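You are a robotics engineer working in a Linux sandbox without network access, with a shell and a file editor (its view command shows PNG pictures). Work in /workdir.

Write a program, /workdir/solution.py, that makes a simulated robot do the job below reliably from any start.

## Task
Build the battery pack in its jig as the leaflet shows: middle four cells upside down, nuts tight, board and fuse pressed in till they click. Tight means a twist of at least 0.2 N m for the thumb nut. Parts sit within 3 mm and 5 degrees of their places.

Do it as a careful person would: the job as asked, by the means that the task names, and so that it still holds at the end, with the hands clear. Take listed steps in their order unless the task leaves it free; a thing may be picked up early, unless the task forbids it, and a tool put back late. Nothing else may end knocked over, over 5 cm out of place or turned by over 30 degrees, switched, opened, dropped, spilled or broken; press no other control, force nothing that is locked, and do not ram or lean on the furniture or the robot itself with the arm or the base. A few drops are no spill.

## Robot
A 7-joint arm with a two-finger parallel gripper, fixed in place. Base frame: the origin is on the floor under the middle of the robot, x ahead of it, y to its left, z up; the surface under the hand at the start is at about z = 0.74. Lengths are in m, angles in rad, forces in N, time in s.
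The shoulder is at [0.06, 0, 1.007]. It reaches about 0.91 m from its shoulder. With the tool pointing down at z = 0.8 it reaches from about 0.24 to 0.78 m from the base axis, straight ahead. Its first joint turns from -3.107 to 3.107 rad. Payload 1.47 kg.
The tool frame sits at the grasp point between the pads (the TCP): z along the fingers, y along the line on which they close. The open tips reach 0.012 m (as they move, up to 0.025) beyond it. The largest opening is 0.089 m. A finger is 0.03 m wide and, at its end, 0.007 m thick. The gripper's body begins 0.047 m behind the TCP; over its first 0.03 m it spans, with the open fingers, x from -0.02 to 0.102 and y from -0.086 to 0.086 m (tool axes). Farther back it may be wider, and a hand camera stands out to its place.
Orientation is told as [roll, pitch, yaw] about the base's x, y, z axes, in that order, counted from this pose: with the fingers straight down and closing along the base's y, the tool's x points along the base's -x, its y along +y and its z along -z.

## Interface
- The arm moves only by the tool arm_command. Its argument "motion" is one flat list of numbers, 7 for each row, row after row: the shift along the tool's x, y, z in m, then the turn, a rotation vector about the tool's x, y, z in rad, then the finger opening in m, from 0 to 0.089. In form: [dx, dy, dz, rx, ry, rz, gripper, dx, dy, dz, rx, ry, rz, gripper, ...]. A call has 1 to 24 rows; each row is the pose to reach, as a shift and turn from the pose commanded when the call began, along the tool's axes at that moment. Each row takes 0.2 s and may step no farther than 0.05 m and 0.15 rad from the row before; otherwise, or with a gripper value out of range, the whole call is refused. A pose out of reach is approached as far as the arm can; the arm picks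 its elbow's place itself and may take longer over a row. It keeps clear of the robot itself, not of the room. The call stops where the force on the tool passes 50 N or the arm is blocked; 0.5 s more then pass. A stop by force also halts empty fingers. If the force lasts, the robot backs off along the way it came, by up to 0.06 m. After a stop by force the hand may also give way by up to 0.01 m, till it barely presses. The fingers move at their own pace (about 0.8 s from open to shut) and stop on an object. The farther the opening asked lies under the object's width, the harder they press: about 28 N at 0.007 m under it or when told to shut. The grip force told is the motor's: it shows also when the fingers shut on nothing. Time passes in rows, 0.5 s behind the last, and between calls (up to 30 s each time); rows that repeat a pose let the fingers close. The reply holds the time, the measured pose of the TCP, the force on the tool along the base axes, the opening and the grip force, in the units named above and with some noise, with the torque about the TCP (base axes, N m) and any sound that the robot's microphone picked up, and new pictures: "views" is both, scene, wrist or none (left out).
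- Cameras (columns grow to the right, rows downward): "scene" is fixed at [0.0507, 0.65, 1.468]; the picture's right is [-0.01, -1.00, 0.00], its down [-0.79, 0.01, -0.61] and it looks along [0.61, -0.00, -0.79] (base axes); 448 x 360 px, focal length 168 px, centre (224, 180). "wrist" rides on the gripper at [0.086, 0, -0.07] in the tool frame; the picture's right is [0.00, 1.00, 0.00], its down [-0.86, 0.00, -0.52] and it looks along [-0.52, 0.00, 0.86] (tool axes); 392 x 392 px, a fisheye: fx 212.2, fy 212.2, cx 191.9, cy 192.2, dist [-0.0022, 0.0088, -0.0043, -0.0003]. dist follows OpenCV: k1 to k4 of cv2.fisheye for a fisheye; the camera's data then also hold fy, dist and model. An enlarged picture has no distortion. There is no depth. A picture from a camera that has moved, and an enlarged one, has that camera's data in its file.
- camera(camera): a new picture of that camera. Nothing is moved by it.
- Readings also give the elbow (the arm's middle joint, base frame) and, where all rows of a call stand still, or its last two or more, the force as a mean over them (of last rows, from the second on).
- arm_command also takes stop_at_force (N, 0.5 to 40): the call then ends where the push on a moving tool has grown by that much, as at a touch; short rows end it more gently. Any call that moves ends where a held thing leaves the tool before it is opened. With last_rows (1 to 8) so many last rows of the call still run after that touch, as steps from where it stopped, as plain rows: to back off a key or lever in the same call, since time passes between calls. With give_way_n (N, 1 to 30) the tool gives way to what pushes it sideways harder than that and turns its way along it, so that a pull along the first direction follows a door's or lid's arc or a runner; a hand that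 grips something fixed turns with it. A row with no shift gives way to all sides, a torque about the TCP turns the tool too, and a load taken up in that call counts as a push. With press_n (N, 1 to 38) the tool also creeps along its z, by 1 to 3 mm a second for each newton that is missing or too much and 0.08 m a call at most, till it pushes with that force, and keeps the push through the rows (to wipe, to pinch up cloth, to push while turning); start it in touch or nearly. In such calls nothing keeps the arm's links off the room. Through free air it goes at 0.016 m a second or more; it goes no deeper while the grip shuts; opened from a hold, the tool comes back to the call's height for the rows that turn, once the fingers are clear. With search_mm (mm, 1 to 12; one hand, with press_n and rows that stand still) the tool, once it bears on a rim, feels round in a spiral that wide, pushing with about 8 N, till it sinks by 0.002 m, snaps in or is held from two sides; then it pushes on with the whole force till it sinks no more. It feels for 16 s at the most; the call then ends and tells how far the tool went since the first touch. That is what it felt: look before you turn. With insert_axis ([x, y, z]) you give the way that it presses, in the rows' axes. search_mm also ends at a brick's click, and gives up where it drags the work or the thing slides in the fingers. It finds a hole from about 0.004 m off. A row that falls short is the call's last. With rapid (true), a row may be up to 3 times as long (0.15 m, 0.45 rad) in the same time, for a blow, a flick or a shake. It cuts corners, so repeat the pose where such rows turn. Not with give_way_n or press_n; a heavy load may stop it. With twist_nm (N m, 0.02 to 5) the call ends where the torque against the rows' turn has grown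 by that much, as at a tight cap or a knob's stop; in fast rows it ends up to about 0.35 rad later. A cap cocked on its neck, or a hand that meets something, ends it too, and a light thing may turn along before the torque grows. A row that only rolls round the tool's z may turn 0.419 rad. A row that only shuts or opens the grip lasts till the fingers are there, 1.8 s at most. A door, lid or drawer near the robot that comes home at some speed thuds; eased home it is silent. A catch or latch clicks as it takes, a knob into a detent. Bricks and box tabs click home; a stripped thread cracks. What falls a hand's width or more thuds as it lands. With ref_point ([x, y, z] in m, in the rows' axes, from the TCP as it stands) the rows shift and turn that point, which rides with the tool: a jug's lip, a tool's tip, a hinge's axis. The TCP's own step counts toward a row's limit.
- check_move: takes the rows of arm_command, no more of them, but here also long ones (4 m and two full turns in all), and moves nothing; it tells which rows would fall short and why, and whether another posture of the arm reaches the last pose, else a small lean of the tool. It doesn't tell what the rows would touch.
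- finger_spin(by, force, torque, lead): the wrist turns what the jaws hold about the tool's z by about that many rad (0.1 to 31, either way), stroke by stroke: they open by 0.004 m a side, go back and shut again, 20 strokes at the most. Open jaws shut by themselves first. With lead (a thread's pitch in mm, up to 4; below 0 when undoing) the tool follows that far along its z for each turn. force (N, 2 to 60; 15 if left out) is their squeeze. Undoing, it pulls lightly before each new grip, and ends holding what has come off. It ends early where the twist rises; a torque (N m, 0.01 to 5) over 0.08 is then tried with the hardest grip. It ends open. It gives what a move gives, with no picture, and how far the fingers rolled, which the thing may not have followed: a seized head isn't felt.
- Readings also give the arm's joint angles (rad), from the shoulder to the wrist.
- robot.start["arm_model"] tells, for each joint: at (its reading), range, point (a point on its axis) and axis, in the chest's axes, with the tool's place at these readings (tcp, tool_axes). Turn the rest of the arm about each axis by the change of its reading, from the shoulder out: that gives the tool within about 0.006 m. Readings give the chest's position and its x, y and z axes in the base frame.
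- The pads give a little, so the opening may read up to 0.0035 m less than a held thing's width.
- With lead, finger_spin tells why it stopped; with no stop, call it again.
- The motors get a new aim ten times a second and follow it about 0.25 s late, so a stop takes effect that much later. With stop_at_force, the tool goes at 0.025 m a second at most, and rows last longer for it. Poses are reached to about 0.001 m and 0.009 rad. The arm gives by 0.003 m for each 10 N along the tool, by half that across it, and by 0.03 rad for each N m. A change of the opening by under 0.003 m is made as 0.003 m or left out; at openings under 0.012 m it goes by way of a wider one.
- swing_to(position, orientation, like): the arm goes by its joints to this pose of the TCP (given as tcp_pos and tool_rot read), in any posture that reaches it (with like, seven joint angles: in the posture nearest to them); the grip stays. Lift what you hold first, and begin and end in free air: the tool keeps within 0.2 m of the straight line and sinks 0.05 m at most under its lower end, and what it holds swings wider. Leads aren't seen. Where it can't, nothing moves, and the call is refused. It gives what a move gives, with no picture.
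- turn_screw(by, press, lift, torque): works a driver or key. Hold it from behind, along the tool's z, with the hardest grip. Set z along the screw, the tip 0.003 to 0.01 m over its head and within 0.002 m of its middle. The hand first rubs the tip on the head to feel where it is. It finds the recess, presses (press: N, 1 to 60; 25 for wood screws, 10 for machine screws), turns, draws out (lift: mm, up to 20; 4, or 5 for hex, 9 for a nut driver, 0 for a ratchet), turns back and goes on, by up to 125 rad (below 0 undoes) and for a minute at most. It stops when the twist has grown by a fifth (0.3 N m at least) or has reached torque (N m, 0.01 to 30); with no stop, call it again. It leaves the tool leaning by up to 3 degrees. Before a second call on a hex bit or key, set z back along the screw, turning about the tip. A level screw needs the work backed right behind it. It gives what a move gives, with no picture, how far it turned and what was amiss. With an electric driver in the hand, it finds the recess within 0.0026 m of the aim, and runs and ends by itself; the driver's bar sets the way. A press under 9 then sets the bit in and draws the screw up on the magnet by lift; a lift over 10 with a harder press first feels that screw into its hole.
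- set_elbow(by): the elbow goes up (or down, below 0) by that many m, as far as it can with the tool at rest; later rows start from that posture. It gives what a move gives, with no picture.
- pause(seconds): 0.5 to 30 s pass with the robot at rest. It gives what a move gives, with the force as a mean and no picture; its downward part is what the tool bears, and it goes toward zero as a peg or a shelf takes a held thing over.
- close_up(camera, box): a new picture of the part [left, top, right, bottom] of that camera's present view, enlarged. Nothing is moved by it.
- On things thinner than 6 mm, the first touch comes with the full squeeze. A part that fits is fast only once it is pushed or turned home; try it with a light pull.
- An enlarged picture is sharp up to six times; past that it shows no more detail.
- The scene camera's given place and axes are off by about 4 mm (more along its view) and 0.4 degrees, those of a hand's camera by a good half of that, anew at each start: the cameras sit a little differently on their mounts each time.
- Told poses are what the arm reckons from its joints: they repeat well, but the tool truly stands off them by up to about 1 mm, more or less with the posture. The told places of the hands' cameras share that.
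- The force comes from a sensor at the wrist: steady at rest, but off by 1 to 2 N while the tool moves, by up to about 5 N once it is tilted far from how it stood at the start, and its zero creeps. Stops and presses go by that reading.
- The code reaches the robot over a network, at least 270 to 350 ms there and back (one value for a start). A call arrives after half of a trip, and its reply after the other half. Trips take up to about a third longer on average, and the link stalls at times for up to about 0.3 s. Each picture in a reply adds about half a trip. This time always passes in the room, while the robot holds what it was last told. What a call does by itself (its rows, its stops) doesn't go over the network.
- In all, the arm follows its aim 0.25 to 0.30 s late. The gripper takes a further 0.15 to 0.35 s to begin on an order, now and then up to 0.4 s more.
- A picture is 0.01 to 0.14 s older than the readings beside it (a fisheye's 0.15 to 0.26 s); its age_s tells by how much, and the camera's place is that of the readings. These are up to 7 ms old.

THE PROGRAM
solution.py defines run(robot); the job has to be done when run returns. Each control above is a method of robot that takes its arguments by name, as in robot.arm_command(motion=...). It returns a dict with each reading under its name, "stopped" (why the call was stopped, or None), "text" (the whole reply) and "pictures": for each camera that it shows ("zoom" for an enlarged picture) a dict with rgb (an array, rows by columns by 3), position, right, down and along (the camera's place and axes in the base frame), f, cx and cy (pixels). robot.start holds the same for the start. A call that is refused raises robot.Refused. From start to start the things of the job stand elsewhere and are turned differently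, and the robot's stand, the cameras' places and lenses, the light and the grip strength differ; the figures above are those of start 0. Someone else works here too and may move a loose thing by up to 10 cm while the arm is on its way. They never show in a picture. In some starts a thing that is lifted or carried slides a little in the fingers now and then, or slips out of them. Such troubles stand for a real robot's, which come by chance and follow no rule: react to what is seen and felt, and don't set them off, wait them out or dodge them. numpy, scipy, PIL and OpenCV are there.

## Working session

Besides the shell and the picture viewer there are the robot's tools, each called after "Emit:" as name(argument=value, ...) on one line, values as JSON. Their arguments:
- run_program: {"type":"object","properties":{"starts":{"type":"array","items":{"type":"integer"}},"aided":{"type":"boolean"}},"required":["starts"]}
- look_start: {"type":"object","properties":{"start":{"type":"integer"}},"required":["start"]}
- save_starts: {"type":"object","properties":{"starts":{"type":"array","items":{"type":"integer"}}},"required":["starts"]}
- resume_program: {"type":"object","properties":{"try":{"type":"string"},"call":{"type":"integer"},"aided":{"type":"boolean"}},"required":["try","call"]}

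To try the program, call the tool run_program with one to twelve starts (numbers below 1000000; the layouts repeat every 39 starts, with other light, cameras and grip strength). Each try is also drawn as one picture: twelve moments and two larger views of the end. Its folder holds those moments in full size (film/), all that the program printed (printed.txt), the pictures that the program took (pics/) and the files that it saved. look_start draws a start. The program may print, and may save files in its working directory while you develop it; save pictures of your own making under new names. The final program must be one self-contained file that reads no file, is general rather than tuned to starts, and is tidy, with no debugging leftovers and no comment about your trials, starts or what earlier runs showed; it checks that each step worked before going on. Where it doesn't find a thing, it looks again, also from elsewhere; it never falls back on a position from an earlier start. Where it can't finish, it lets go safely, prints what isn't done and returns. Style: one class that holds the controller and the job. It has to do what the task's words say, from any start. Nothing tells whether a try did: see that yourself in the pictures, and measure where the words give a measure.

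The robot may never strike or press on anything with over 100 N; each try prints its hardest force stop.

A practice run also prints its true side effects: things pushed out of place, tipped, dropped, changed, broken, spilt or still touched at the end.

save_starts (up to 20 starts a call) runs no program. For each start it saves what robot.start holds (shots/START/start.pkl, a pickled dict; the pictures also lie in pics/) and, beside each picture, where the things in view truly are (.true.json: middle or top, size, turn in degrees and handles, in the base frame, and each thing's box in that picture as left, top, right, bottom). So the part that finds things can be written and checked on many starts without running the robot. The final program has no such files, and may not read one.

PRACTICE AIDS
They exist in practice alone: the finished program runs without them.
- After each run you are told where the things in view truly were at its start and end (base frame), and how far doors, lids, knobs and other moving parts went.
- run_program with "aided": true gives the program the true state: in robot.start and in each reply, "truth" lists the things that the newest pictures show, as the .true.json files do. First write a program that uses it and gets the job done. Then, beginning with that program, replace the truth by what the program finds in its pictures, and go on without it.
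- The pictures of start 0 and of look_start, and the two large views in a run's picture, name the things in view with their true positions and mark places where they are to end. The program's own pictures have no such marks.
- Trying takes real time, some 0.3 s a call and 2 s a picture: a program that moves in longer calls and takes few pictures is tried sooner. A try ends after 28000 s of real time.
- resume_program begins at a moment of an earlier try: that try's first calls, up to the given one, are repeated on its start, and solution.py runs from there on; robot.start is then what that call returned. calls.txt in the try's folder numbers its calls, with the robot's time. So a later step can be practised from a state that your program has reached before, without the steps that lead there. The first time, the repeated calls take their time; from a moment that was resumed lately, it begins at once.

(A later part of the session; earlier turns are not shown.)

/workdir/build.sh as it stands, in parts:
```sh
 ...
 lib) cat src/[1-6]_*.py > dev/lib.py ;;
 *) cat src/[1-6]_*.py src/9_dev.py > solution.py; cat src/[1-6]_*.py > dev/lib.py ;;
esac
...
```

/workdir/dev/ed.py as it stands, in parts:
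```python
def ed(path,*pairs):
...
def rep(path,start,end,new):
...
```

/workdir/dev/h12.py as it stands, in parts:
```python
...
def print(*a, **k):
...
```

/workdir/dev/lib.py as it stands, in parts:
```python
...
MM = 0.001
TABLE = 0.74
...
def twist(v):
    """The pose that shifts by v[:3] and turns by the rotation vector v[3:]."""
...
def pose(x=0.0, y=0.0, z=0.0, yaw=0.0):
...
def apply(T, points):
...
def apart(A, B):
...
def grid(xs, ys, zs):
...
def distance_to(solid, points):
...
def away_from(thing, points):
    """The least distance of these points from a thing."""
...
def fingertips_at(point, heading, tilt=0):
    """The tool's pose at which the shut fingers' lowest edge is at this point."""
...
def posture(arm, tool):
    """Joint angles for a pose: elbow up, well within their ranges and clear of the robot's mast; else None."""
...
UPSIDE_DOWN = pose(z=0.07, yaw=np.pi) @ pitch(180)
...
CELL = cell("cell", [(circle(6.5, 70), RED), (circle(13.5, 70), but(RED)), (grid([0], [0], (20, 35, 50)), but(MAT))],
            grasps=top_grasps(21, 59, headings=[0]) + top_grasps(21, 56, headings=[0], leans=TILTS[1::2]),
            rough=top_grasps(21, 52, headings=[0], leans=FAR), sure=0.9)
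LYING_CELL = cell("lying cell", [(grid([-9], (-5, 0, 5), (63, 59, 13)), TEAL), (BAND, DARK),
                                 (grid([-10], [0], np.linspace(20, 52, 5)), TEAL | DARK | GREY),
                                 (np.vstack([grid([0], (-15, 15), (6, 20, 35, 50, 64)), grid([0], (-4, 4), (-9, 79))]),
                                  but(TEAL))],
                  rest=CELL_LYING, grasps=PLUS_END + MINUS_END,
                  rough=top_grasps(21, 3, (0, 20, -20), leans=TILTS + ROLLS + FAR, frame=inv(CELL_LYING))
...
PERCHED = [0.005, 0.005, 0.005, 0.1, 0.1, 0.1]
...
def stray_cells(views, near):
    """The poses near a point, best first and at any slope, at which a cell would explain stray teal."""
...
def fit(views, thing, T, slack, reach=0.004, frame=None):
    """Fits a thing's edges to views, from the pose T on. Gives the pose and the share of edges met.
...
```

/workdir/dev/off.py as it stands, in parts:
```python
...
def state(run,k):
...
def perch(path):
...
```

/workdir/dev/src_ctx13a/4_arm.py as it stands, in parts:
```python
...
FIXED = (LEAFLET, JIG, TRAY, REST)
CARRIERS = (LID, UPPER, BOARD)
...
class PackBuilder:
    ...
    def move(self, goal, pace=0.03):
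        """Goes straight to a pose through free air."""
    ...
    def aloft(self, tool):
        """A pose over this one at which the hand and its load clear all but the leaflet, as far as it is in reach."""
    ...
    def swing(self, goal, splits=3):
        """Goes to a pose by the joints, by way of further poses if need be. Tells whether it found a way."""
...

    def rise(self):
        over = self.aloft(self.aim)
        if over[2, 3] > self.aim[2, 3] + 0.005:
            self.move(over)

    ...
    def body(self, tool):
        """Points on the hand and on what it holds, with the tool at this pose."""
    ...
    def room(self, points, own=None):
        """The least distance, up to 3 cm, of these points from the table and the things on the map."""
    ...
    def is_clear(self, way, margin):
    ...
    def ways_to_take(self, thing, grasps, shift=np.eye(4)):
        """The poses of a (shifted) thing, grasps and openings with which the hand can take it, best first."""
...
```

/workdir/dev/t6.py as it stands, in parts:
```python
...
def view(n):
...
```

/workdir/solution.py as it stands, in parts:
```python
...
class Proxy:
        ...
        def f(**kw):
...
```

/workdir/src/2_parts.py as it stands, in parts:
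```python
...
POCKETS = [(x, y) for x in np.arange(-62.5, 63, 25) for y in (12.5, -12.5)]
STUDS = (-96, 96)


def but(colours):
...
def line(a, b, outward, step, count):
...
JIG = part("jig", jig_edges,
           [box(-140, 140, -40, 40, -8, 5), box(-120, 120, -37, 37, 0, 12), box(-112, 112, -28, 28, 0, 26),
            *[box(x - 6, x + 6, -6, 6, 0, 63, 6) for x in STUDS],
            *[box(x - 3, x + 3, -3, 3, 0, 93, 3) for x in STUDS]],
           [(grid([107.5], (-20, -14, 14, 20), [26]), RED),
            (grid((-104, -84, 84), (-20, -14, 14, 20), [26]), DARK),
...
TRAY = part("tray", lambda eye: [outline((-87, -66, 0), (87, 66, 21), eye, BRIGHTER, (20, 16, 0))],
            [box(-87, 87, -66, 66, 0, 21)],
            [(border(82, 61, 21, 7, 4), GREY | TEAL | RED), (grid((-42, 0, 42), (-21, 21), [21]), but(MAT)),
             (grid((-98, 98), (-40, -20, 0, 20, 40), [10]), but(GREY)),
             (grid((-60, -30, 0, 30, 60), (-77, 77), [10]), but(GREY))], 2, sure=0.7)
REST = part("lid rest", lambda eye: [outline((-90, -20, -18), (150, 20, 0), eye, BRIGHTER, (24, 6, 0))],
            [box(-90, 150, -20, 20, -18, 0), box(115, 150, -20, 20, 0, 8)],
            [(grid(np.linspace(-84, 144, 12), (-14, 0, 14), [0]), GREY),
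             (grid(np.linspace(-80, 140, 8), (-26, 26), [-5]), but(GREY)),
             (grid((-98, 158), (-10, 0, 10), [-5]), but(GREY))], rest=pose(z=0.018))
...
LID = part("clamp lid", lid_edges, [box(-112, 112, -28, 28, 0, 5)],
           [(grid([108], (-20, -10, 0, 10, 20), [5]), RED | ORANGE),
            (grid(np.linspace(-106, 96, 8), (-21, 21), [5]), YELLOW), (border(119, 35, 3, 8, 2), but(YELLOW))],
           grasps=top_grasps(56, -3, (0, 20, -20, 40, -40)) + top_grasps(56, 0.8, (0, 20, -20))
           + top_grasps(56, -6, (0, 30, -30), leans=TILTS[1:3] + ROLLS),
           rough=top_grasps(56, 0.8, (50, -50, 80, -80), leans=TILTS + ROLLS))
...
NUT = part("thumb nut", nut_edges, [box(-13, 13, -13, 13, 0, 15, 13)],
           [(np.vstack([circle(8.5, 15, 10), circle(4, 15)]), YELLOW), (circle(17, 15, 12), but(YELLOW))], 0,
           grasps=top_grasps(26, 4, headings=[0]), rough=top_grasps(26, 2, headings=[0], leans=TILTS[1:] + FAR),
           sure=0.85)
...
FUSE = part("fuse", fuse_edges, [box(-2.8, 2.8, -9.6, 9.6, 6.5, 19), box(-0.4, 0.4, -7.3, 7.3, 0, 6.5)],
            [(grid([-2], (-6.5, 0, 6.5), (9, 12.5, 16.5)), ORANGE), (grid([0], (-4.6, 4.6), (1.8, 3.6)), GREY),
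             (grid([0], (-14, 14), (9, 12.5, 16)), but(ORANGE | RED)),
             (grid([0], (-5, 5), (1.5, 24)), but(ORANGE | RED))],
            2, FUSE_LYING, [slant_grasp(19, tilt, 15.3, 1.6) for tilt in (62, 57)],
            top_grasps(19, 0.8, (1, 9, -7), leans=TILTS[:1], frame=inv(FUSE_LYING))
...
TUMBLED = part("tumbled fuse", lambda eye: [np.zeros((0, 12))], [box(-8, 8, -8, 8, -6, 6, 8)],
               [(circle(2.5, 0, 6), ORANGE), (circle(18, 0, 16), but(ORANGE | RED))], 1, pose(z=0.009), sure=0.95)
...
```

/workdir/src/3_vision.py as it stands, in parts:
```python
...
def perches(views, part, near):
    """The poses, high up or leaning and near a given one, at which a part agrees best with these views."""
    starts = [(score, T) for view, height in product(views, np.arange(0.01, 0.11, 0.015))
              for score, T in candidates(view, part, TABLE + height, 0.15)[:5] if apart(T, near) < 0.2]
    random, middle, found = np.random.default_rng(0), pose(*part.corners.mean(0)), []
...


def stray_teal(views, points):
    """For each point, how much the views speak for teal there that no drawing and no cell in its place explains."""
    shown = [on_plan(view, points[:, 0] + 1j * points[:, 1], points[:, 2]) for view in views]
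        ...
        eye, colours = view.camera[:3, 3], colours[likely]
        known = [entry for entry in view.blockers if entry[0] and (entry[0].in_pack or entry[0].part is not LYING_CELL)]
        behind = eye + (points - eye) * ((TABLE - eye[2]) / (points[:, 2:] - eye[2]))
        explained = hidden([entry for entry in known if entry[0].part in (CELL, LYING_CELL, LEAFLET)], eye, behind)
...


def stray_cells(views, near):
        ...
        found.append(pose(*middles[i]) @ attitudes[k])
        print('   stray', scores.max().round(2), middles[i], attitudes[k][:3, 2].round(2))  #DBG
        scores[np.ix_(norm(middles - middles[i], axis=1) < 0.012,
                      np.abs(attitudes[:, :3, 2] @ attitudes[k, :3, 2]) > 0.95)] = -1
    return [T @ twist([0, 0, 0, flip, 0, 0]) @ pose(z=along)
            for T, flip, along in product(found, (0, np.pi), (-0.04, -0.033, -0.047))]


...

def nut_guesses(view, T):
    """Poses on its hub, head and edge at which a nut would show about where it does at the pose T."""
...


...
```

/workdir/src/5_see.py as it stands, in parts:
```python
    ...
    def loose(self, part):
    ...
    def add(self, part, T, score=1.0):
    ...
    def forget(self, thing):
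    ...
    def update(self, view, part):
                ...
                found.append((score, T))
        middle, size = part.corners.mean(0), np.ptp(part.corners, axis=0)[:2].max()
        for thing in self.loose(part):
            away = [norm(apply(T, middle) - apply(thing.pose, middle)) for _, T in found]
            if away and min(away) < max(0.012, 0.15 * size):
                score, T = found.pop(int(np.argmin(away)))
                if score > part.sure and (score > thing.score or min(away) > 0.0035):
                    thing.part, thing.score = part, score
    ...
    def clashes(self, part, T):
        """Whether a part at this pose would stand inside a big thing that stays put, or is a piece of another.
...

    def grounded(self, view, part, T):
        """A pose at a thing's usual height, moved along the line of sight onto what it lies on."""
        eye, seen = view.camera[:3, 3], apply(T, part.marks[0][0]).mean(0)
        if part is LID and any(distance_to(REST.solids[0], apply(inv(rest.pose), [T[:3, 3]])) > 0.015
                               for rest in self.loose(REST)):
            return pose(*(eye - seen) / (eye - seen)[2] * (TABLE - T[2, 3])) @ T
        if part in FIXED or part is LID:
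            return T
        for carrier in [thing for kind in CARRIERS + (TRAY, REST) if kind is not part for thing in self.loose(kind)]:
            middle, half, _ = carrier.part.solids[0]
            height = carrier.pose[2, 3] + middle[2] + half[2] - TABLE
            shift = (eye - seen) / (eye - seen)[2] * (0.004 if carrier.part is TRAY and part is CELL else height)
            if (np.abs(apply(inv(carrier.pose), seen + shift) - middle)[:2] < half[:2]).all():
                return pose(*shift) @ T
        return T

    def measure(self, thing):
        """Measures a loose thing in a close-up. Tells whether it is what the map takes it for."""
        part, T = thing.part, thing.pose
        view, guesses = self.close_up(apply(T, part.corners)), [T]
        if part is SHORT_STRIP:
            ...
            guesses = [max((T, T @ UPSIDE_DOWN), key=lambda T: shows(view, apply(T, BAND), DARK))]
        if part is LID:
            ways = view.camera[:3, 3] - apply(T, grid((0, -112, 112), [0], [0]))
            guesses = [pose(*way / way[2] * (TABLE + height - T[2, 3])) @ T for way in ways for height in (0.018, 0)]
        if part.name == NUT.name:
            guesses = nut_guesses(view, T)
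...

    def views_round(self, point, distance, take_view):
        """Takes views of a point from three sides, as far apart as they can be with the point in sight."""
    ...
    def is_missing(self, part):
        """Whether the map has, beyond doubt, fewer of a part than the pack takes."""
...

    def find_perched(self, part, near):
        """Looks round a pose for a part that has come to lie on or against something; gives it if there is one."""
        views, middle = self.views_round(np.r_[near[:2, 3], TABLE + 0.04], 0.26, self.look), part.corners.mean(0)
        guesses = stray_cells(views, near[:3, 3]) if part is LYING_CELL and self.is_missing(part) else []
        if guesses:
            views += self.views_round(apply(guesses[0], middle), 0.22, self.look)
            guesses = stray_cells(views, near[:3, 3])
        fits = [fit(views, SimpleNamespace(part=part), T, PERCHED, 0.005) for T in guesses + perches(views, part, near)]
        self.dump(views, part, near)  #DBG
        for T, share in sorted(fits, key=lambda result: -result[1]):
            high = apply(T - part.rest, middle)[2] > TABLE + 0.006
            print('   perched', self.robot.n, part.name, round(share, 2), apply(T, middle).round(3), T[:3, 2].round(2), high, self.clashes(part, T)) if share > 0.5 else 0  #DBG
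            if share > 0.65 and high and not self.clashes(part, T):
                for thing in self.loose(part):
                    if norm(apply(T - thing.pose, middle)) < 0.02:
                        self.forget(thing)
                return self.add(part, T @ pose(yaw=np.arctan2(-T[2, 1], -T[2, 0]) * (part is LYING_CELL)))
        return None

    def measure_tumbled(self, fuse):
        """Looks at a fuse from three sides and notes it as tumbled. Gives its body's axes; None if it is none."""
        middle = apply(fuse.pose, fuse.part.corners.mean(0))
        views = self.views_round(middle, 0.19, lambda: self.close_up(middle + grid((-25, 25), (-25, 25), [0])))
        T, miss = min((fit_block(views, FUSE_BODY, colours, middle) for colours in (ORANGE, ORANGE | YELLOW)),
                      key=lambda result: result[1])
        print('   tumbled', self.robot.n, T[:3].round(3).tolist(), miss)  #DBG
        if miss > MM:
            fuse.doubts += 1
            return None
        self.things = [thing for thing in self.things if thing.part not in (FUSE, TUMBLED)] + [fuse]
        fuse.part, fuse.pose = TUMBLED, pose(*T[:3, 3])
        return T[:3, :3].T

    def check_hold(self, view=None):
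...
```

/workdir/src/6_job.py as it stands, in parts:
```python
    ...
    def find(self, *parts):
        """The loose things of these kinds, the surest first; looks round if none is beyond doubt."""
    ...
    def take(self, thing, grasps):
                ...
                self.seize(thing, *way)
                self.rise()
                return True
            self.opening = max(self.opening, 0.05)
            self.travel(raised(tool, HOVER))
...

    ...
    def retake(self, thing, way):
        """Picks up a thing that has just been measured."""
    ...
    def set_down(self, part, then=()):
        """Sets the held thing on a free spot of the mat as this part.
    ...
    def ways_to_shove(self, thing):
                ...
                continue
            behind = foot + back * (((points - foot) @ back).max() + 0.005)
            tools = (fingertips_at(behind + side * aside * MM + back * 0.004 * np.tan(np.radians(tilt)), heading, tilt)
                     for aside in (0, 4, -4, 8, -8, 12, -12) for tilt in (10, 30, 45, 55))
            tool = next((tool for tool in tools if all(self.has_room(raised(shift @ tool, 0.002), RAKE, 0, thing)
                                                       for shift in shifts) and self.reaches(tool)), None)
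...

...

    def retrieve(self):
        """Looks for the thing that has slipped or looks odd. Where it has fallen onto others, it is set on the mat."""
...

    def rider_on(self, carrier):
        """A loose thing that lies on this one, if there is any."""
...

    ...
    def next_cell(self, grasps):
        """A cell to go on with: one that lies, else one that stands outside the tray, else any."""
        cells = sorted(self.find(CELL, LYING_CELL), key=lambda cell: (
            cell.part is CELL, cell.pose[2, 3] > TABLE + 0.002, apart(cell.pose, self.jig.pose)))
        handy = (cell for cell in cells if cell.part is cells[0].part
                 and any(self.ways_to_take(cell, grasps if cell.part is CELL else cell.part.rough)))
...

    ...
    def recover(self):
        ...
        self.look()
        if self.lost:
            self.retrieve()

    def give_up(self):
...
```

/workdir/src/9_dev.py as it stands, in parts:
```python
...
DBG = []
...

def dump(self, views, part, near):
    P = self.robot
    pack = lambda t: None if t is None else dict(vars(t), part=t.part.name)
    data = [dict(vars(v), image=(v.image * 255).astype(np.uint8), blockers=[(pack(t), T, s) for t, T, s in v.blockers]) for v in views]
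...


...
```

View /workdir/pics/a.png

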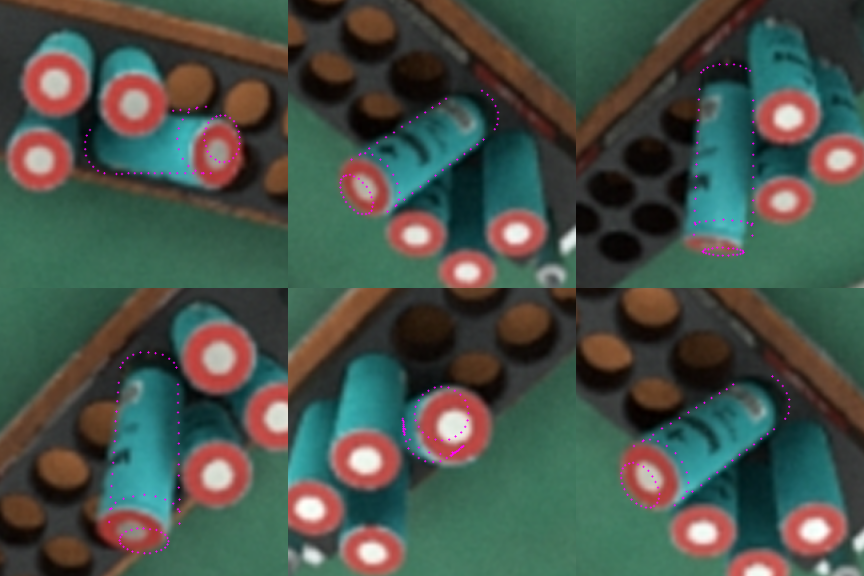

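```bash
cd /workdir/dev; nproc; cat > t_bench.py <<'EOF'
from off import *
import lib, multiprocessing as mp
lib.print=lambda *a,**k:None
def solve(views,near):
    th=SimpleNamespace(part=LYING_CELL); mid=np.array([0,0,.035])
    G=stray_cells(views,near[:3,3])
    if MODE=='a': return sorted([fit(views,th,T,PERCHED,0.005) for T in G],key=lambda r:-r[1])
    if MODE=='b':
        F=sorted([fit(views,th,T,PERCHED,0.007) for T in G[::3]],key=lambda r:-r[1])
        G2=[T@f@pose(z=a) for T,_ in F[:3] for f in (np.eye(4),UPSIDE_DOWN) for a in (0,0.005,-0.005)]
        return sorted(F+[fit(views,th,T,PERCHED,0.004) for T in G2],key=lambda r:-r[1])
    if MODE=='c': return lib.fit_stray(views,near)
def one(f):
    views,part,near,truth,things=perch(f)
    if len(views)<6: return None
    known=[apply(t.pose,[0,0,.035]) for t in things if t.part in (CELL,LYING_CELL) and (t.in_pack or t.part is CELL)]
    strays=[t for t in truth if t['name']=='round cell' and min([norm(k-t['centre']) for k in known]+[1])>0.006 and t['centre'][2]>0.7 and np.abs(t['centre'][:2]-near[:2,3]).max()<0.22]
    t0=time.time(); F=solve(views,near); dt=time.time()-t0
    s=f"{f.split('start')[1]:20s} {dt:4.1f}s true {[(t['centre'],t['tilt']) for t in strays][:2]}"
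    if F:
        T,share=F[0]; m=apply(T,[0,0,.035])
        cells=[t for t in truth if t['name']=='round cell']; b=min(cells,key=lambda t:norm(m-t['centre']))
        s+=f" -> {share:.2f} err {norm(m-b['centre'])*1000:.0f} tilt {np.degrees(np.arccos(T[2,2])):.0f}/{b['tilt']} {'' if b in strays else 'KNOWN'}"
    return s
MODE=sys.argv[1]
if __name__=='__main__':
    fs=sorted(sum([glob.glob('/workdir/runs/%03d_start*/perch*'%int(r)) for r in sys.argv[2:]],[]))
    with mp.Pool(4) as p:
        for s in p.map(one,fs):
            if s: print(s)
EOF
OMP_NUM_THREADS=1 python3 t_bench.py a 53 > a.txt; OMP_NUM_THREADS=1 python3 t_bench.py b 53 > b.txt; paste -d'|' <(cut -c1-150 a.txt) <(sed 's/.*->//' b.txt) | cut -c1-190
```

```text
2
0/perch0347.bin       7.6s true [([0.167, 0.522, 0.797], 180)] -> 0.61 err 1 tilt 179/180 | 0.61 err 1 tilt 179/180 
0/perch0359.bin       7.6s true [([0.167, 0.522, 0.797], 180)] -> 0.61 err 1 tilt 180/180 | 0.63 err 1 tilt 180/180 
0/perch0371.bin       5.1s true [] -> 0.29 err 23 tilt 176/180 KNOWN| 0.73 err 1 tilt 179/180 KNOWN
0/perch0470.bin       7.5s true [([0.216, 0.545, 0.797], 180), ([0.167, 0.522, 0.797], 180)] -> 0.64 err 1 tilt 179/180 | 0.65 err 1 tilt 179/180 
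0/perch0482.bin       7.3s true [([0.216, 0.545, 0.797], 180), ([0.167, 0.522, 0.797], 180)] -> 0.63 err 1 tilt 180/180 | 0.65 err 1 tilt 180/180 
0/perch0494.bin       6.7s true [([0.216, 0.545, 0.797], 180)] -> 0.63 err 1 tilt 179/180 | 0.63 err 1 tilt 179/180 
0/perch0506.bin       0.6s true []|0/perch0506.bin       0.5s true []
0/perch0606.bin       7.2s true [([0.47, 0.408, 0.751], 90)] -> 0.79 err 1 tilt 90/90 | 0.77 err 1 tilt 90/90 
0/perch0619.bin       6.9s true [([0.216, 0.545, 0.797], 180)] -> 0.62 err 1 tilt 180/180 | 0.62 err 1 tilt 180/180 
0/perch0635.bin       6.7s true [([0.216, 0.545, 0.797], 180), ([0.47, 0.408, 0.751], 90)] -> 0.79 err 1 tilt 91/90 | 0.79 err 1 tilt 91/90 
0/perch0648.bin       0.5s true []|0/perch0648.bin       0.5s true []
0/perch0725.bin       6.5s true [([0.3, 0.24, 0.75], 90)] -> 0.53 err 58 tilt 174/90 | 0.58 err 59 tilt 177/90 
0/perch0738.bin       6.7s true [([0.216, 0.545, 0.797], 180)] -> 0.58 err 1 tilt 180/180 | 0.61 err 1 tilt 179/180 
0/perch0750.bin       6.6s true [([0.3, 0.24, 0.75], 90), ([0.216, 0.545, 0.797], 180)] -> 0.68 err 1 tilt 180/180 | 0.67 err 1 tilt 180/180 
0/perch0826.bin       7.0s true [([0.3, 0.24, 0.75], 90)] -> 0.87 err 126 tilt 90/180 KNOWN| 0.88 err 126 tilt 91/180 KNOWN
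0/perch0839.bin       0.8s true [([0.216, 0.545, 0.797], 180), ([0.118, 0.63, 0.779], 0)]|0/perch0839.bin       0.8s true [([0.216, 0.545, 0.797], 180), ([0.118, 0.63, 0.779], 0)]
0/perch0856.bin       6.9s true [([0.3, 0.24, 0.75], 90), ([0.216, 0.545, 0.797], 180)] -> 0.84 err 126 tilt 90/180 KNOWN| 0.86 err 126 tilt 90/180 KNOWN
0/perch1024.bin       6.7s true [([0.3, 0.24, 0.75], 90), ([0.216, 0.545, 0.797], 180)] -> 0.73 err 60 tilt 180/90 | 0.73 err 60 tilt 180/90 
0/perch1118.bin       0.7s true []|0/perch1118.bin       0.6s true []
0/perch1136.bin       0.7s true []|0/perch1136.bin       0.8s true []
0/perch1202.bin       0.8s true []|0/perch1202.bin       0.8s true []
0/perch1256.bin       0.7s true []|0/perch1256.bin       0.7s true []
0/perch1334.bin       1.0s true []|0/perch1334.bin       0.8s true []
0/perch1388.bin       0.8s true []|0/perch1388.bin       0.7s true []
0/perch1406.bin       1.0s true []|0/perch1406.bin       0.8s true []
0/perch1460.bin       0.6s true []|0/perch1460.bin       0.7s true []
0/perch1478.bin       0.8s true []|0/perch1478.bin       0.7s true []
0/perch1532.bin       0.8s true []|0/perch1532.bin       0.8s true []
0/perch1550.bin       0.7s true []|0/perch1550.bin       0.8s true []
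11/perch0103.bin      7.3s true [([0.532, 0.037, 0.772], 90)] -> 0.73 err 1 tilt 89/90 | 0.73 err 1 tilt 90/90 
11/perch0162.bin      6.9s true [([0.516, -0.152, 0.751], 90), ([0.532, 0.037, 0.772], 90)] -> 0.81 err 1 tilt 90/90 | 0.82 err 1 tilt 90/90 
11/perch0180.bin      7.5s true [([0.516, -0.152, 0.751], 90), ([0.532, 0.037, 0.772], 90)] -> 0.82 err 1 tilt 89/90 | 0.80 err 1 tilt 90/90 
11/perch0196.bin      6.4s true [([0.516, -0.152, 0.751], 90)] -> 0.78 err 2 tilt 94/90 | 0.92 err 2 tilt 90/90 
11/perch0263.bin      7.3s true [([0.485, -0.08, 0.75], 90), ([0.532, 0.037, 0.772], 90)] -> 0.81 err 1 tilt 90/90 | 0.82 err 1 tilt 90/90 
11/perch0294.bin      7.8s true [([0.485, -0.08, 0.75], 90), ([0.532, 0.037, 0.772], 90)] -> 0.85 err 2 tilt 89/90 | 0.85 err 2 tilt 89/90 
11/perch0370.bin      7.3s true [([0.753, -0.104, 0.751], 90), ([0.532, 0.037, 0.772], 90)] -> 0.85 err 2 tilt 89/90 | 0.85 err 2 tilt 89/90 
11/perch0389.bin      7.3s true [([0.753, -0.104, 0.751], 90)] -> 0.85 err 2 tilt 90/90 | 0.84 err 2 tilt 89/90 
11/perch0543.bin      6.7s true [([0.804, -0.107, 0.75], 90)] -> 0.87 err 1 tilt 90/90 | 0.87 err 1 tilt 90/90 
11/perch0677.bin      1.4s true []|11/perch0677.bin      1.3s true []
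11/perch0694.bin      7.1s true [([0.804, -0.107, 0.75], 90)] -> 0.58 err 2 tilt 91/90 | 0.57 err 2 tilt 91/90 
11/perch0714.bin      1.2s true []|11/perch0714.bin      1.1s true []
11/perch0788.bin      6.8s true [([0.508, -0.234, 0.751], 90)] -> 0.79 err 2 tilt 90/90 | 0.78 err 2 tilt 90/90 
11/perch0806.bin      7.0s true [([0.508, -0.234, 0.751], 90)] -> 0.82 err 2 tilt 90/90 | 0.81 err 2 tilt 89/90 
11/perch0819.bin      0.6s true []|11/perch0819.bin      0.5s true []
11/perch0831.bin      1.0s true []|11/perch0831.bin      1.0s true []
11/perch0882.bin      6.7s true [([0.582, -0.243, 0.801], 14)] -> 0.94 err 1 tilt 15/14 | 0.94 err 1 tilt 15/14 
11/perch0894.bin      6.7s true [([0.582, -0.243, 0.801], 14)] -> 0.93 err 1 tilt 15/14 | 0.94 err 1 tilt 15/14 
14/perch0227.bin      6.7s true [([0.184, 0.582, 0.782], 51)] -> 0.85 err 1 tilt 51/51 | 0.84 err 1 tilt 50/51 
14/perch0358.bin      7.3s true [([0.188, 0.595, 0.772], 90)] -> 0.75 err 1 tilt 90/90 | 0.79 err 1 tilt 90/90 
14/perch0658.bin      6.8s true [([0.37, 0.248, 0.751], 89)] -> 0.77 err 1 tilt 89/89 | 0.77 err 1 tilt 89/89 
14/perch0676.bin      6.4s true [([0.37, 0.248, 0.751], 89)] -> 0.71 err 1 tilt 89/89 | 0.71 err 1 tilt 89/89 
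14/perch0694.bin      5.7s true [([0.37, 0.248, 0.751], 89)] -> 0.80 err 1 tilt 89/89 | 0.81 err 1 tilt 89/89 
14/perch0707.bin      1.3s true []|14/perch0707.bin      1.4s true []
14/perch0793.bin      7.3s true [([0.407, 0.472, 0.751], 90)] -> 0.74 err 0 tilt 90/90 | 0.73 err 0 tilt 90/90 
14/perch0809.bin      6.6s true [([0.407, 0.472, 0.751], 90)] -> 0.68 err 0 tilt 90/90 | 0.68 err 0 tilt 90/90 
14/perch0828.bin      1.2s true []|14/perch0828.bin      1.2s true []
14/perch0875.bin      0.9s true []|14/perch0875.bin      0.9s true []
14/perch0920.bin      6.4s true [([0.153, 0.66, 0.772], 90)] -> 0.80 err 1 tilt 91/90 | 0.82 err 1 tilt 90/90 
14/perch1006.bin      6.5s true [([0.378, 0.382, 0.789], 0)] -> 0.95 err 1 tilt 1/0 | 0.96 err 1 tilt 0/0 
14/perch1020.bin      6.2s true [([0.378, 0.382, 0.789], 0)] -> 0.40 err 8 tilt 174/0 | 0.43 err 6 tilt 7/0 
18/perch0060.bin      6.7s true [([0.35, 0.324, 0.773], 90)] -> 0.77 err 0 tilt 90/90 | 0.78 err 0 tilt 90/90 
18/perch0154.bin      6.4s true [([0.51, 0.408, 0.751], 90)] -> 0.88 err 1 tilt 90/90 | 0.88 err 1 tilt 90/90 
18/perch0177.bin      6.6s true [([0.51, 0.408, 0.751], 90)] -> 0.81 err 14 tilt 89/90 | 0.79 err 0 tilt 90/90 
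18/perch0196.bin      5.9s true [([0.51, 0.408, 0.751], 90)] -> 0.77 err 0 tilt 90/90 | 0.79 err 9 tilt 90/90 
18/perch0272.bin      7.0s true [([0.463, 0.484, 0.751], 90)] -> 0.77 err 1 tilt 90/90 | 0.77 err 1 tilt 90/90 
18/perch0285.bin      1.3s true []|18/perch0285.bin      1.3s true []
18/perch0468.bin      6.9s true [([0.035, 0.539, 0.751], 90)] -> 0.83 err 1 tilt 90/90 | 0.83 err 1 tilt 90/90 
18/perch0614.bin      5.1s true [([0.172, 0.609, 0.772], 90), ([0.035, 0.539, 0.751], 90)] -> 0.77 err 1 tilt 90/90 | 0.78 err 1 tilt 90/90 
24/perch0107.bin      6.7s true [([0.074, 0.696, 0.751], 90), ([0.143, 0.611, 0.797], 0)] -> 0.82 err 2 tilt 90/90 | 0.83 err 2 tilt 90/90 
24/perch0246.bin      6.8s true [([0.376, 0.396, 0.8], 30), ([0.143, 0.611, 0.797], 0)] -> 0.40 err 2 tilt 145/30 | 0.90 err 1 tilt 31/30 
24/perch0258.bin      6.7s true [([0.376, 0.396, 0.8], 30)] -> 0.94 err 1 tilt 31/30 | 0.94 err 1 tilt 31/30 
27/perch0275.bin      6.9s true [([0.171, 0.648, 0.797], 0)] -> 0.52 err 1 tilt 1/0 | 0.84 err 1 tilt 0/0 
27/perch0288.bin      6.5s true [] -> 0.77 err 1 tilt 1/0 KNOWN| 0.77 err 1 tilt 1/0 KNOWN
3/perch0141.bin       6.9s true [([0.234, 0.535, 0.797], 0)] -> 0.72 err 1 tilt 1/0 | 0.83 err 1 tilt 0/0 
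3/perch0163.bin       6.9s true [([0.234, 0.535, 0.797], 0)] -> 0.94 err 1 tilt 0/0 | 0.94 err 1 tilt 0/0 
3/perch0185.bin       6.7s true [([0.234, 0.535, 0.797], 0)] -> 0.87 err 1 tilt 0/0 | 0.87 err 1 tilt 1/0 
3/perch0256.bin       6.7s true [] -> 0.29 err 10 tilt 120/90 KNOWN| 0.31 err 10 tilt 120/90 KNOWN
3/perch0269.bin       1.8s true []|3/perch0269.bin       1.8s true []
3/perch0281.bin       0.9s true []|3/perch0281.bin       0.9s true []
7/perch0077.bin       7.0s true [([0.264, 0.7, 0.751], 90), ([0.224, 0.645, 0.751], 90)] -> 0.80 err 1 tilt 90/90 | 0.79 err 1 tilt 90/90 
7/perch0154.bin       6.4s true [([0.473, 0.439, 0.751], 90)] -> 0.84 err 2 tilt 90/90 | 0.85 err 2 tilt 90/90 
7/perch0171.bin       6.7s true [([0.473, 0.439, 0.751], 90)] -> 0.92 err 2 tilt 89/90 | 0.93 err 2 tilt 89/90 
7/perch0189.bin       3.8s true [] -> 0.31 err 16 tilt 159/90 KNOWN| 0.32 err 16 tilt 159/90 KNOWN
7/perch0206.bin       3.2s true [([0.224, 0.645, 0.751], 90)] -> 0.78 err 2 tilt 90/90 | 0.77 err 2 tilt 90/90 
7/perch0284.bin       3.3s true [([0.156, 0.527, 0.797], 0), ([0.224, 0.645, 0.751], 90)] -> 0.83 err 1 tilt 90/90 | 0.83 err 1 tilt 90/90 
7/perch0337.bin       3.3s true [([0.156, 0.527, 0.797], 0), ([0.224, 0.645, 0.751], 90)] -> 0.72 err 2 tilt 91/90 | 0.72 err 2 tilt 91/90 
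7/perch0361.bin       3.3s true [([0.156, 0.527, 0.797], 0), ([0.224, 0.645, 0.751], 90)] -> 0.89 err 1 tilt 91/90 | 0.89 err 2 tilt 90/90 
7/perch0429.bin       7.2s true [([0.156, 0.527, 0.797], 0), ([0.224, 0.645, 0.751], 90)] -> 0.65 err 1 tilt 90/90 | 0.66 err 1 tilt 90/90 
7/perch0455.bin       5.2s true [([0.156, 0.527, 0.797], 0), ([0.224, 0.645, 0.751], 90)] -> 0.78 err 1 tilt 90/90 | 0.78 err 2 tilt 90/90 
7/perch0481.bin       3.3s true [([0.156, 0.527, 0.797], 0), ([0.224, 0.645, 0.751], 90)] -> 0.91 err 1 tilt 90/90 | 0.91 err 1 tilt 90/90 
7/perch0534.bin       3.3s true [([0.12, 0.551, 0.798], 158), ([0.156, 0.527, 0.797], 0)] -> 0.93 err 2 tilt 90/90 | 0.93 err 2 tilt 90/90 
7/perch0552.bin       3.3s true [([0.156, 0.527, 0.797], 0)] -> 0.24 err 17 tilt 179/90 KNOWN| 0.25 err 17 tilt 179/90 KNOWN
7/perch0576.bin       3.3s true [([0.12, 0.551, 0.798], 158), ([0.156, 0.527, 0.797], 0)] -> 0.90 err 1 tilt 90/90 | 0.91 err 1 tilt 90/90 
7/perch0602.bin       3.3s true [([0.12, 0.551, 0.798], 158), ([0.156, 0.527, 0.797], 0)] -> 0.91 err 2 tilt 90/90 | 0.91 err 2 tilt 90/90 
7/perch0628.bin       3.3s true [([0.12, 0.551, 0.798], 158), ([0.156, 0.527, 0.797], 0)] -> 0.89 err 1 tilt 89/90 | 0.89 err 1 tilt 89/90 
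7/perch0653.bin       3.4s true [([0.12, 0.551, 0.798], 158), ([0.156, 0.527, 0.797], 0)] -> 0.90 err 1 tilt 90/90 | 0.91 err 1 tilt 90/90 
```

```bash
cd /workdir; ./lg.sh 53.3 142 148 | cut -c1-130; ./lg.sh 53.3 186 194 | cut -c1-130; echo; ./lg.sh 53.11 514 523 | cut -c1-130; echo; ./lg.sh 53.18 440 449 | cut -c1-130; echo; ./lg.sh 53.11 924 931 | cut -c1-130
```

```text
142 swing  op None [0.2498, 0.5209, 0.9372] [-1, -60, 139] F [0.3, 0.4, 0.5] gap 0.0888  
143 arm_c rows=2  op 0.089 [0.25, 0.5213, 0.8815] [-1, -60, 139] F [0.8, 0.3, 0.6] gap 0.0888  
144 arm_c rows=5  op 0.028 [0.2497, 0.5209, 0.8506] [-1, -60, 139] F [0.3, 0.2, 0.5] gap 0.0278  
145 arm_c stop_at=6 rows=10  op 0.028 [0.25, 0.5217, 0.8277] [-1, -60, 139] F [0.2, 0.4, 0.7] gap 0.0278 STOP 10: changed by as mu
146 arm_c stop_at=3 rows=3  op 0.028 [0.2499, 0.5214, 0.8277] [-1, -59, 138] F [0.2, 0.4, 0.5] gap 0.0278 STOP 3: changed by as mu
147 arm_c rows=1  op 0.028 [0.2488, 0.5206, 0.8281] [-1, -59, 139] F [0.3, 0.2, 0.5] gap 0.0278  
148 arm_c rows=3  op 0.028 [0.2498, 0.5208, 0.8878] [-1, -59, 139] F [0.3, 0.4, 0.3] gap 0.0278  
186 swing  op None [0.2506, 0.5286, 0.8985] [0, -30, 160] F [0.3, 0.2, 0.4] gap 0.0888  
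187 arm_c rows=5  op 0.034 [0.251, 0.5287, 0.8678] [0, -30, 160] F [0.4, 0.0, 0.5] gap 0.0337  
188 arm_c stop_at=6 rows=11  op 0.034 [0.2511, 0.5286, 0.838] [0, -30, 160] F [0.2, -0.1, 0.4] gap 0.0337  
189 arm_c rows=1  op 0.009 [0.2512, 0.5286, 0.8384] [0, -30, 160] F [0.2, -0.2, 0.7] gap 0.0207  
190 arm_c rows=4  op 0.009 [0.251, 0.5285, 0.8629] [0, -30, 160] F [0.0, 0.1, -0.4] gap 0.0207  
191 arm_c rows=3  op 0.009 [0.2511, 0.5288, 0.9515] [0, -30, 160] F [0.3, 0.0, 0.2] gap 0.0207  
192 swing  op None [0.3649, 0.2804, 0.9048] [0, 60, 150] F [0.2, -0.1, -1.3] gap 0.0207  
193 arm_c rows=3  op 0.009 [0.3648, 0.2813, 0.8294] [0, 60, 150] F [0.3, -0.3, -1.0] gap 0.0207  
194 camera

514 arm_c rows=3  op 0.089 [0.7958, -0.1049, 0.8274] [0, 30, 176] F [0.6, -1.5, 1.7] gap 0.0888  
515 camera
516 pause seconds=0.5  op None [0.7957, -0.1048, 0.8273] [0, 30, 176] F [0.7, -1.6, 1.7] gap 0.0888  
517 close_up
518 arm_c rows=5  op 0.083 [0.7906, -0.1147, 0.7969] [0, 30, 179] F [0.8, -1.4, 1.8] gap 0.0828  
519 arm_c stop_at=6 rows=11  op 0.083 [0.7914, -0.1149, 0.7712] [0, 30, 179] F [-0.5, -1.2, 6.0] gap 0.0836  
520 arm_c stop_at=3 rows=2  op 0.083 [0.7918, -0.1146, 0.7711] [0, 30, 179] F [0.2, -2.0, 3.8] gap 0.0832 STOP 2: changed by as mu
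521 arm_c rows=1  op 0.083 [0.791, -0.1154, 0.7712] [0, 30, 179] F [0.2, -1.6, 4.2] gap 0.0832  
522 arm_c rows=3  op 0.083 [0.7912, -0.1143, 0.8292] [0, 30, 179] F [0.9, -1.5, 1.7] gap 0.0828  
523 arm_c rows=1  op 0.083 [0.7921, -0.115, 0.8319] [0, 30, 179] F [0.7, -1.5, 1.5] gap 0.0828  

440 swing  op None [0.0206, 0.5553, 0.8915] [0, 20, 137] F [0.7, -0.3, -0.5] gap 0.0887  
441 arm_c rows=2  op 0.089 [0.0208, 0.5557, 0.8313] [0, 20, 137] F [0.1, -0.2, 0.4] gap 0.0887  
442 camera
443 pause seconds=0.5  op None [0.021, 0.5555, 0.8314] [0, 20, 137] F [0.2, -0.1, -0.7] gap 0.0887  
444 close_up
445 arm_c rows=5  op 0.028 [0.0203, 0.5553, 0.8016] [0, 20, 135] F [0.3, 0.0, -0.1] gap 0.0275  
446 arm_c stop_at=6 rows=10  op 0.028 [0.0185, 0.5557, 0.7769] [0, 20, 135] F [-2.3, -0.5, 0.5] gap 0.0272 STOP 10: changed by as 
447 arm_c stop_at=3 rows=2  op 0.028 [0.0188, 0.5555, 0.777] [0, 20, 135] F [-1.1, -0.9, 0.4] gap 0.0275 STOP 2: changed by as muc
448 arm_c rows=1  op 0.028 [0.0194, 0.5555, 0.7773] [0, 20, 135] F [-2.1, -0.6, -0.2] gap 0.0272  
449 arm_c rows=2  op 0.028 [0.0197, 0.5556, 0.8366] [0, 20, 135] F [0.1, -0.3, -1.1] gap 0.0275  

924 pause seconds=0.5  op None [0.5897, -0.2473, 0.9194] [0, 0, 150] F [1.8, -0.3, 8.2] gap 0.0208  
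925 close_up
926 arm_c rows=1  op 0.009 [0.5898, -0.2474, 0.9191] [0, 0, 150] F [2.4, -0.6, 11.9] gap 0.0208  
927 arm_c rows=1  op 0.009 [0.588, -0.247, 0.9187] [0, 0, 150] F [3.2, -0.7, 13.6] gap 0.0208  
928 pause seconds=0.5  op None [0.5879, -0.2473, 0.9184] [0, 0, 150] F [3.2, -0.9, 13.5] gap 0.0208  
929 close_up
930 arm_c rows=1  op 0.009 [0.5874, -0.2474, 0.9179] [0, 0, 150] F [3.1, -0.6, 17.2] gap 0.0208  
931 arm_c rows=1  op 0.009 [0.5832, -0.2453, 0.9048] [0, -1, 150] F [1.6, -0.1, 6.8] gap 0.0204  
```

```bash
cd /workdir/dev; cat > e.py <<'EOF'
from ed import *
ed('3_vision.py','''        known = [entry for entry in view.blockers if entry[0] and (entry[0].in_pack or entry[0].part is not LYING_CELL)]
''','''        known = [entry for entry in view.blockers if entry[0] and not entry[0].doubts]
''','that no drawing and no cell in its place explains.','that no drawing and no known cell explains.',
'''    return [T @ twist([0, 0, 0, flip, 0, 0]) @ pose(z=along)
            for T, flip, along in product(found, (0, np.pi), (-0.04, -0.033, -0.047))]
''','''    return [T @ twist([0, 0, 0, flip, 0, 0]) @ pose(z=-0.04) for T, flip in product(found, (0, np.pi))]
''','''def nut_guesses(view, T):''','''def fit_cells(views, guesses):
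    """Poses of a cell, with their shares, that are fitted from these guesses and then either way round."""
    cell = SimpleNamespace(part=LYING_CELL)
    rough = sorted((fit(views, cell, T, PERCHED, 0.007) for T in guesses), key=lambda result: -result[1])
    return [fit(views, cell, T @ flip @ pose(z=along), PERCHED)
            for (T, _), flip, along in product(rough[:3], (np.eye(4), UPSIDE_DOWN), (0, 0.005, -0.005))]


def on_sight(view, T, point, height):
    """A pose, shifted along the line of sight through one of its points till that point is at this height."""
    seen = apply(T, point)
    way = view.camera[:3, 3] - seen
    return pose(*way / way[2] * (height - seen[2])) @ T


def nut_guesses(view, T):''')
rep('5_see.py','    def find_perched(self','    def measure_tumbled(','''    def find_perched(self, part, near):
        """Looks round a point for a part that has come to lie on or against something; gives it if there is one."""
        views, middle = self.views_round(np.r_[near[:2], TABLE + 0.04], 0.26, self.look), part.corners.mean(0)
        if part is LYING_CELL:
            return self.find_stray_cell(views, near) if self.is_missing(part) else None
        fits = [fit(views, SimpleNamespace(part=part), T, PERCHED, 0.005) for T in perches(views, part, near)]
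        self.dump(views, part, near, fits)  #DBG
        for T, share in sorted(fits, key=lambda result: -result[1]):
            if share > 0.65 and apply(T - part.rest, middle)[2] > TABLE + 0.006 and not self.clashes(part, T):
                return self.replace(self.loose(part), part, T)
        return None

    def find_stray_cell(self, views, near):
        """A cell, at any slope, that these views of a point show and that isn't on the map, if there is one."""
        middle, guesses = CELL.corners.mean(0), stray_cells(views, near)
        if guesses:
            views = views + self.views_round(apply(guesses[0], middle), 0.22, self.look)
        fits = fit_cells(views, stray_cells(views, near) + perches(views, LYING_CELL, near))
        self.dump(views, LYING_CELL, near, fits)  #DBG
        for T, share in sorted(fits, key=lambda result: -result[1]):
            if share > 0.55 and all(thing.doubts or away_from(thing, apply(T, [middle])) > 0 for thing in self.things):
                T = T @ pose(yaw=np.arctan2(-T[2, 1], -T[2, 0]))
                return self.replace(self.loose(CELL) + self.loose(LYING_CELL), CELL if T[2, 2] > 0.9 else LYING_CELL, T)
        return None

    def replace(self, things, part, T):
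        """Puts a part on the map instead of those of these things that are about where it is."""
        for thing in things:
            if norm(apply(T - thing.pose, part.corners.mean(0))) < 0.023:
                self.forget(thing)
        return self.add(part, T, 2.0)

''')
ed('3_vision.py','''"""The poses, high up or leaning and near a given one, at which''','''"""The poses, high up or leaning and near a point, at which''',
'if apart(T, near) < 0.2]','if apart(T, pose(*near)) < 0.2]')
ed('5_see.py','''        middle, size = part.corners.mean(0), np.ptp(part.corners, axis=0)[:2].max()
        for thing in self.loose(part):
            away = [norm(apply(T, middle) - apply(thing.pose, middle)) for _, T in found]
''','''        middle, size = part.corners.mean(0), np.ptp(part.corners, axis=0)[:2].max()
        top = middle + [0, 0, 0.035 * (part is CELL)]
        for thing in self.loose(part):
            place = apply(thing.pose, top)
            away = [norm(apply(on_sight(view, T, top, place[2]) if thing.score > 1 else T, top) - place) for _, T in found]
''','''        if part is LID:
            ways = view.camera[:3, 3] - apply(T, grid((0, -112, 112), [0], [0]))
            guesses = [pose(*way / way[2] * (TABLE + height - T[2, 3])) @ T for way in ways for height in (0.018, 0)]
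''','''        if part is CELL:
            guesses += [on_sight(view, T, [0, 0, 0.07], TABLE + 0.07 + height) for height in (0, 0.004, 0.022)]
        if part is LID:
            guesses = [on_sight(view, T, point, TABLE + height)
                       for point, height in product(grid((0, -112, 112), [0], [0]), (0.018, 0))]
''')
rep('5_see.py','    def grounded(self','    def measure(self','''    def grounded(self, view, part, T):
        """A pose at a thing's usual height, moved along the line of sight onto what it lies on."""
        mark = part.marks[0][0].mean(0)
        if part is LID and any(distance_to(REST.solids[0], apply(inv(rest.pose), [T[:3, 3]])) > 0.015
                               for rest in self.loose(REST)):
            return on_sight(view, T, mark, TABLE + mark[2])
        if part in FIXED or part is LID:
            return T
        for carrier in [thing for kind in CARRIERS + (TRAY, REST) if kind is not part for thing in self.loose(kind)]:
            middle, half, _ = carrier.part.solids[0]
            if carrier.part is TRAY and part is CELL:
                sunk = on_sight(view, T, mark, TABLE + 0.004 + mark[2])
                if norm(apply(carrier.pose, TRAY_HOLES) - sunk[:3, 3], axis=1).min() < 0.008:
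                    return sunk
            on_top = on_sight(view, T, mark, apply(T, mark)[2] + carrier.pose[2, 3] + middle[2] + half[2] - TABLE)
            if (np.abs(apply(inv(carrier.pose) @ on_top, mark) - middle)[:2] < half[:2]).all():
                return on_top
        return T

''')
ed('2_parts.py','STUDS = (-96, 96)\n','STUDS = (-96, 96)\nTRAY_HOLES = grid((-63, -21, 21, 63), (-42, 0, 42), [4])\n')
rep('6_job.py','    def retrieve(self):','    def rider_on(','''    def retrieve(self, lost):
        """Looks for a thing that has slipped or looks odd. Where it has fallen onto others, it is set on the mat."""
        part = {CELL.name: LYING_CELL, NUT.name: NUT, TUMBLED.name: FUSE}.get(lost.part.name, lost.part)
        for place in [lost.pose] + [big.pose for big in self.things if big.part in (JIG, TRAY, REST)]:
            thing = self.find_perched(part, place[:3, 3])
            if thing:
                grasps = sorted(thing.part.rough + thing.part.grasps,
                                key=lambda grasp: round(8 * (thing.pose @ grasp.tool)[2, 2]))
                way = next(self.ways_to_take(thing, grasps), None)
                if way:
                    self.retake(thing, way)
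                    self.set_down(thing.part)
            if thing or lost.doubts or not self.is_missing(part):
                return

''')
ed('6_job.py','''        if self.lost:
            self.retrieve()
''','''        lost, self.lost = self.lost, None
        if lost or (self.jig and self.is_missing(LYING_CELL)):
            self.retrieve(lost or SimpleNamespace(part=CELL, pose=self.jig.pose, doubts=0))
''',
'''        cells = sorted(self.find(CELL, LYING_CELL), key=lambda cell: (
            cell.part is CELL, cell.pose[2, 3] > TABLE + 0.002, apart(cell.pose, self.jig.pose)))
''','''        cells = sorted(self.find(CELL, LYING_CELL), key=lambda cell: (
            cell.part is CELL, abs(cell.pose[2, 3] - TABLE - 0.004) < 0.002, apart(cell.pose, self.jig.pose)))
''','one that lies, else one that stands outside the tray, else any.',"one that lies, else one that doesn't stand in the tray's holes, else any.",
'''            behind = foot + back * (((points - foot) @ back).max() + 0.005)
            tools = (fingertips_at(behind + side * aside * MM + back * 0.004 * np.tan(np.radians(tilt)), heading, tilt)
                     for aside in (0, 4, -4, 8, -8, 12, -12) for tilt in (10, 30, 45, 55))
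''','''            behind = {tilt: ((points - foot) @ (back + [0, 0, 0.8 * np.tan(np.radians(tilt))])).max() + 0.005
                      for tilt in (10, 30, 45, 55)}
            tools = (fingertips_at(foot + side * aside * MM + back * behind[tilt], heading, tilt)
                     for aside, tilt in product((0, 4, -4, 8, -8, 12, -12), behind))
''')
ed('4_arm.py','''            self.rise()
            if not self.swing(self.aloft(goal)):
''','''            self.rise()
            if not (self.swing(self.aloft(goal)) or self.draw_back() and self.swing(self.aloft(goal))):
''','''    def rise(self):''','''    def draw_back(self):
        """Draws the hand straight back towards the robot, out of a tight place. Tells whether there was a way."""
        inward = self.arm.points[0, :2] - self.aim[:2, 3]
        least = min(0.01, self.room(self.body(self.aim)) - MM)
        for length, turn in product((0.15, 0.07), (0, 0.5, -0.5, 1, -1)):
            goal = pose(*apply(pose(yaw=turn), [*inward / norm(inward) * length, 0.02])) @ self.aim
            if posture(self.arm, goal) is not None and self.is_clear(self.line(self.aim, goal, 0.01), least):
                self.move(goal)
                return True
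        return False

    def rise(self):''')
ed('9_dev.py','def dump(self, views, part, near):\n    P = self.robot\n','''def dump(self, views, part, near, fits):
    P = self.robot; near = pose(*near)
    for T, share in sorted(fits, key=lambda r: -r[1])[:1]: print('   perched', P.n, part.name, round(share, 2), apply(T, part.corners.mean(0)).round(3), T[:3, 2].round(2))
''')
ed('3_vision.py',"        print('   stray', scores.max().round(2), middles[i], attitudes[k][:3, 2].round(2))  #DBG\n","        if not found[1:]: print('   stray', scores.max().round(2), middles[i], attitudes[k][:3, 2].round(2))  #DBG\n")
EOF
python3 e.py; cd ..; ./build.sh lib; cd dev; cat > t.py <<'EOF'
from off import *
for run in sorted(glob.glob('/workdir/runs/04[0-6]_start*')+glob.glob('/workdir/runs/053_start*')):
    if not glob.glob(run+'/state01.bin'): continue
    name=run.split('/')[-1]; b=state(name[:3]+'.'+name.split('start')[1],1)
    tray=b.loose(TRAY)[0]; H=apply(tray.pose,TRAY_HOLES)
    d=sorted(round(1000*norm(H-c.pose[:3,3],axis=1).min(),1) for c in b.loose(CELL))
    print(name,len(d),max([x for x in d if x<20]),end='; ')
EOF
python3 t.py
```

```text
2313 solution.py
040_start120 12 1.5; 040_start125 12 1.4; 040_start130 12 1.5; 040_start132 12 4.1; 041_start120 12 2.8; 041_start125 12 1.6; 041_start130 12 2.5; 041_start133 12 2.7; 043_start125 12 1.2; 043_start134 12 1.9; 043_start135 11 3.9; 043_start136 12 6.6; 043_start156 12 1.8; 043_start157 12 1.0; 046_start20 12 1.7; 046_start21 12 1.6; 046_start22 12 1.9; 046_start27 12 1.3; 053_start0 12 1.2; 053_start11 12 2.2; 053_start14 12 4.1; 053_start18 11 1.0; 053_start24 12 1.5; 053_start27 12 3.6; 053_start3 12 2.0; 053_start7 12 1.8; 
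```

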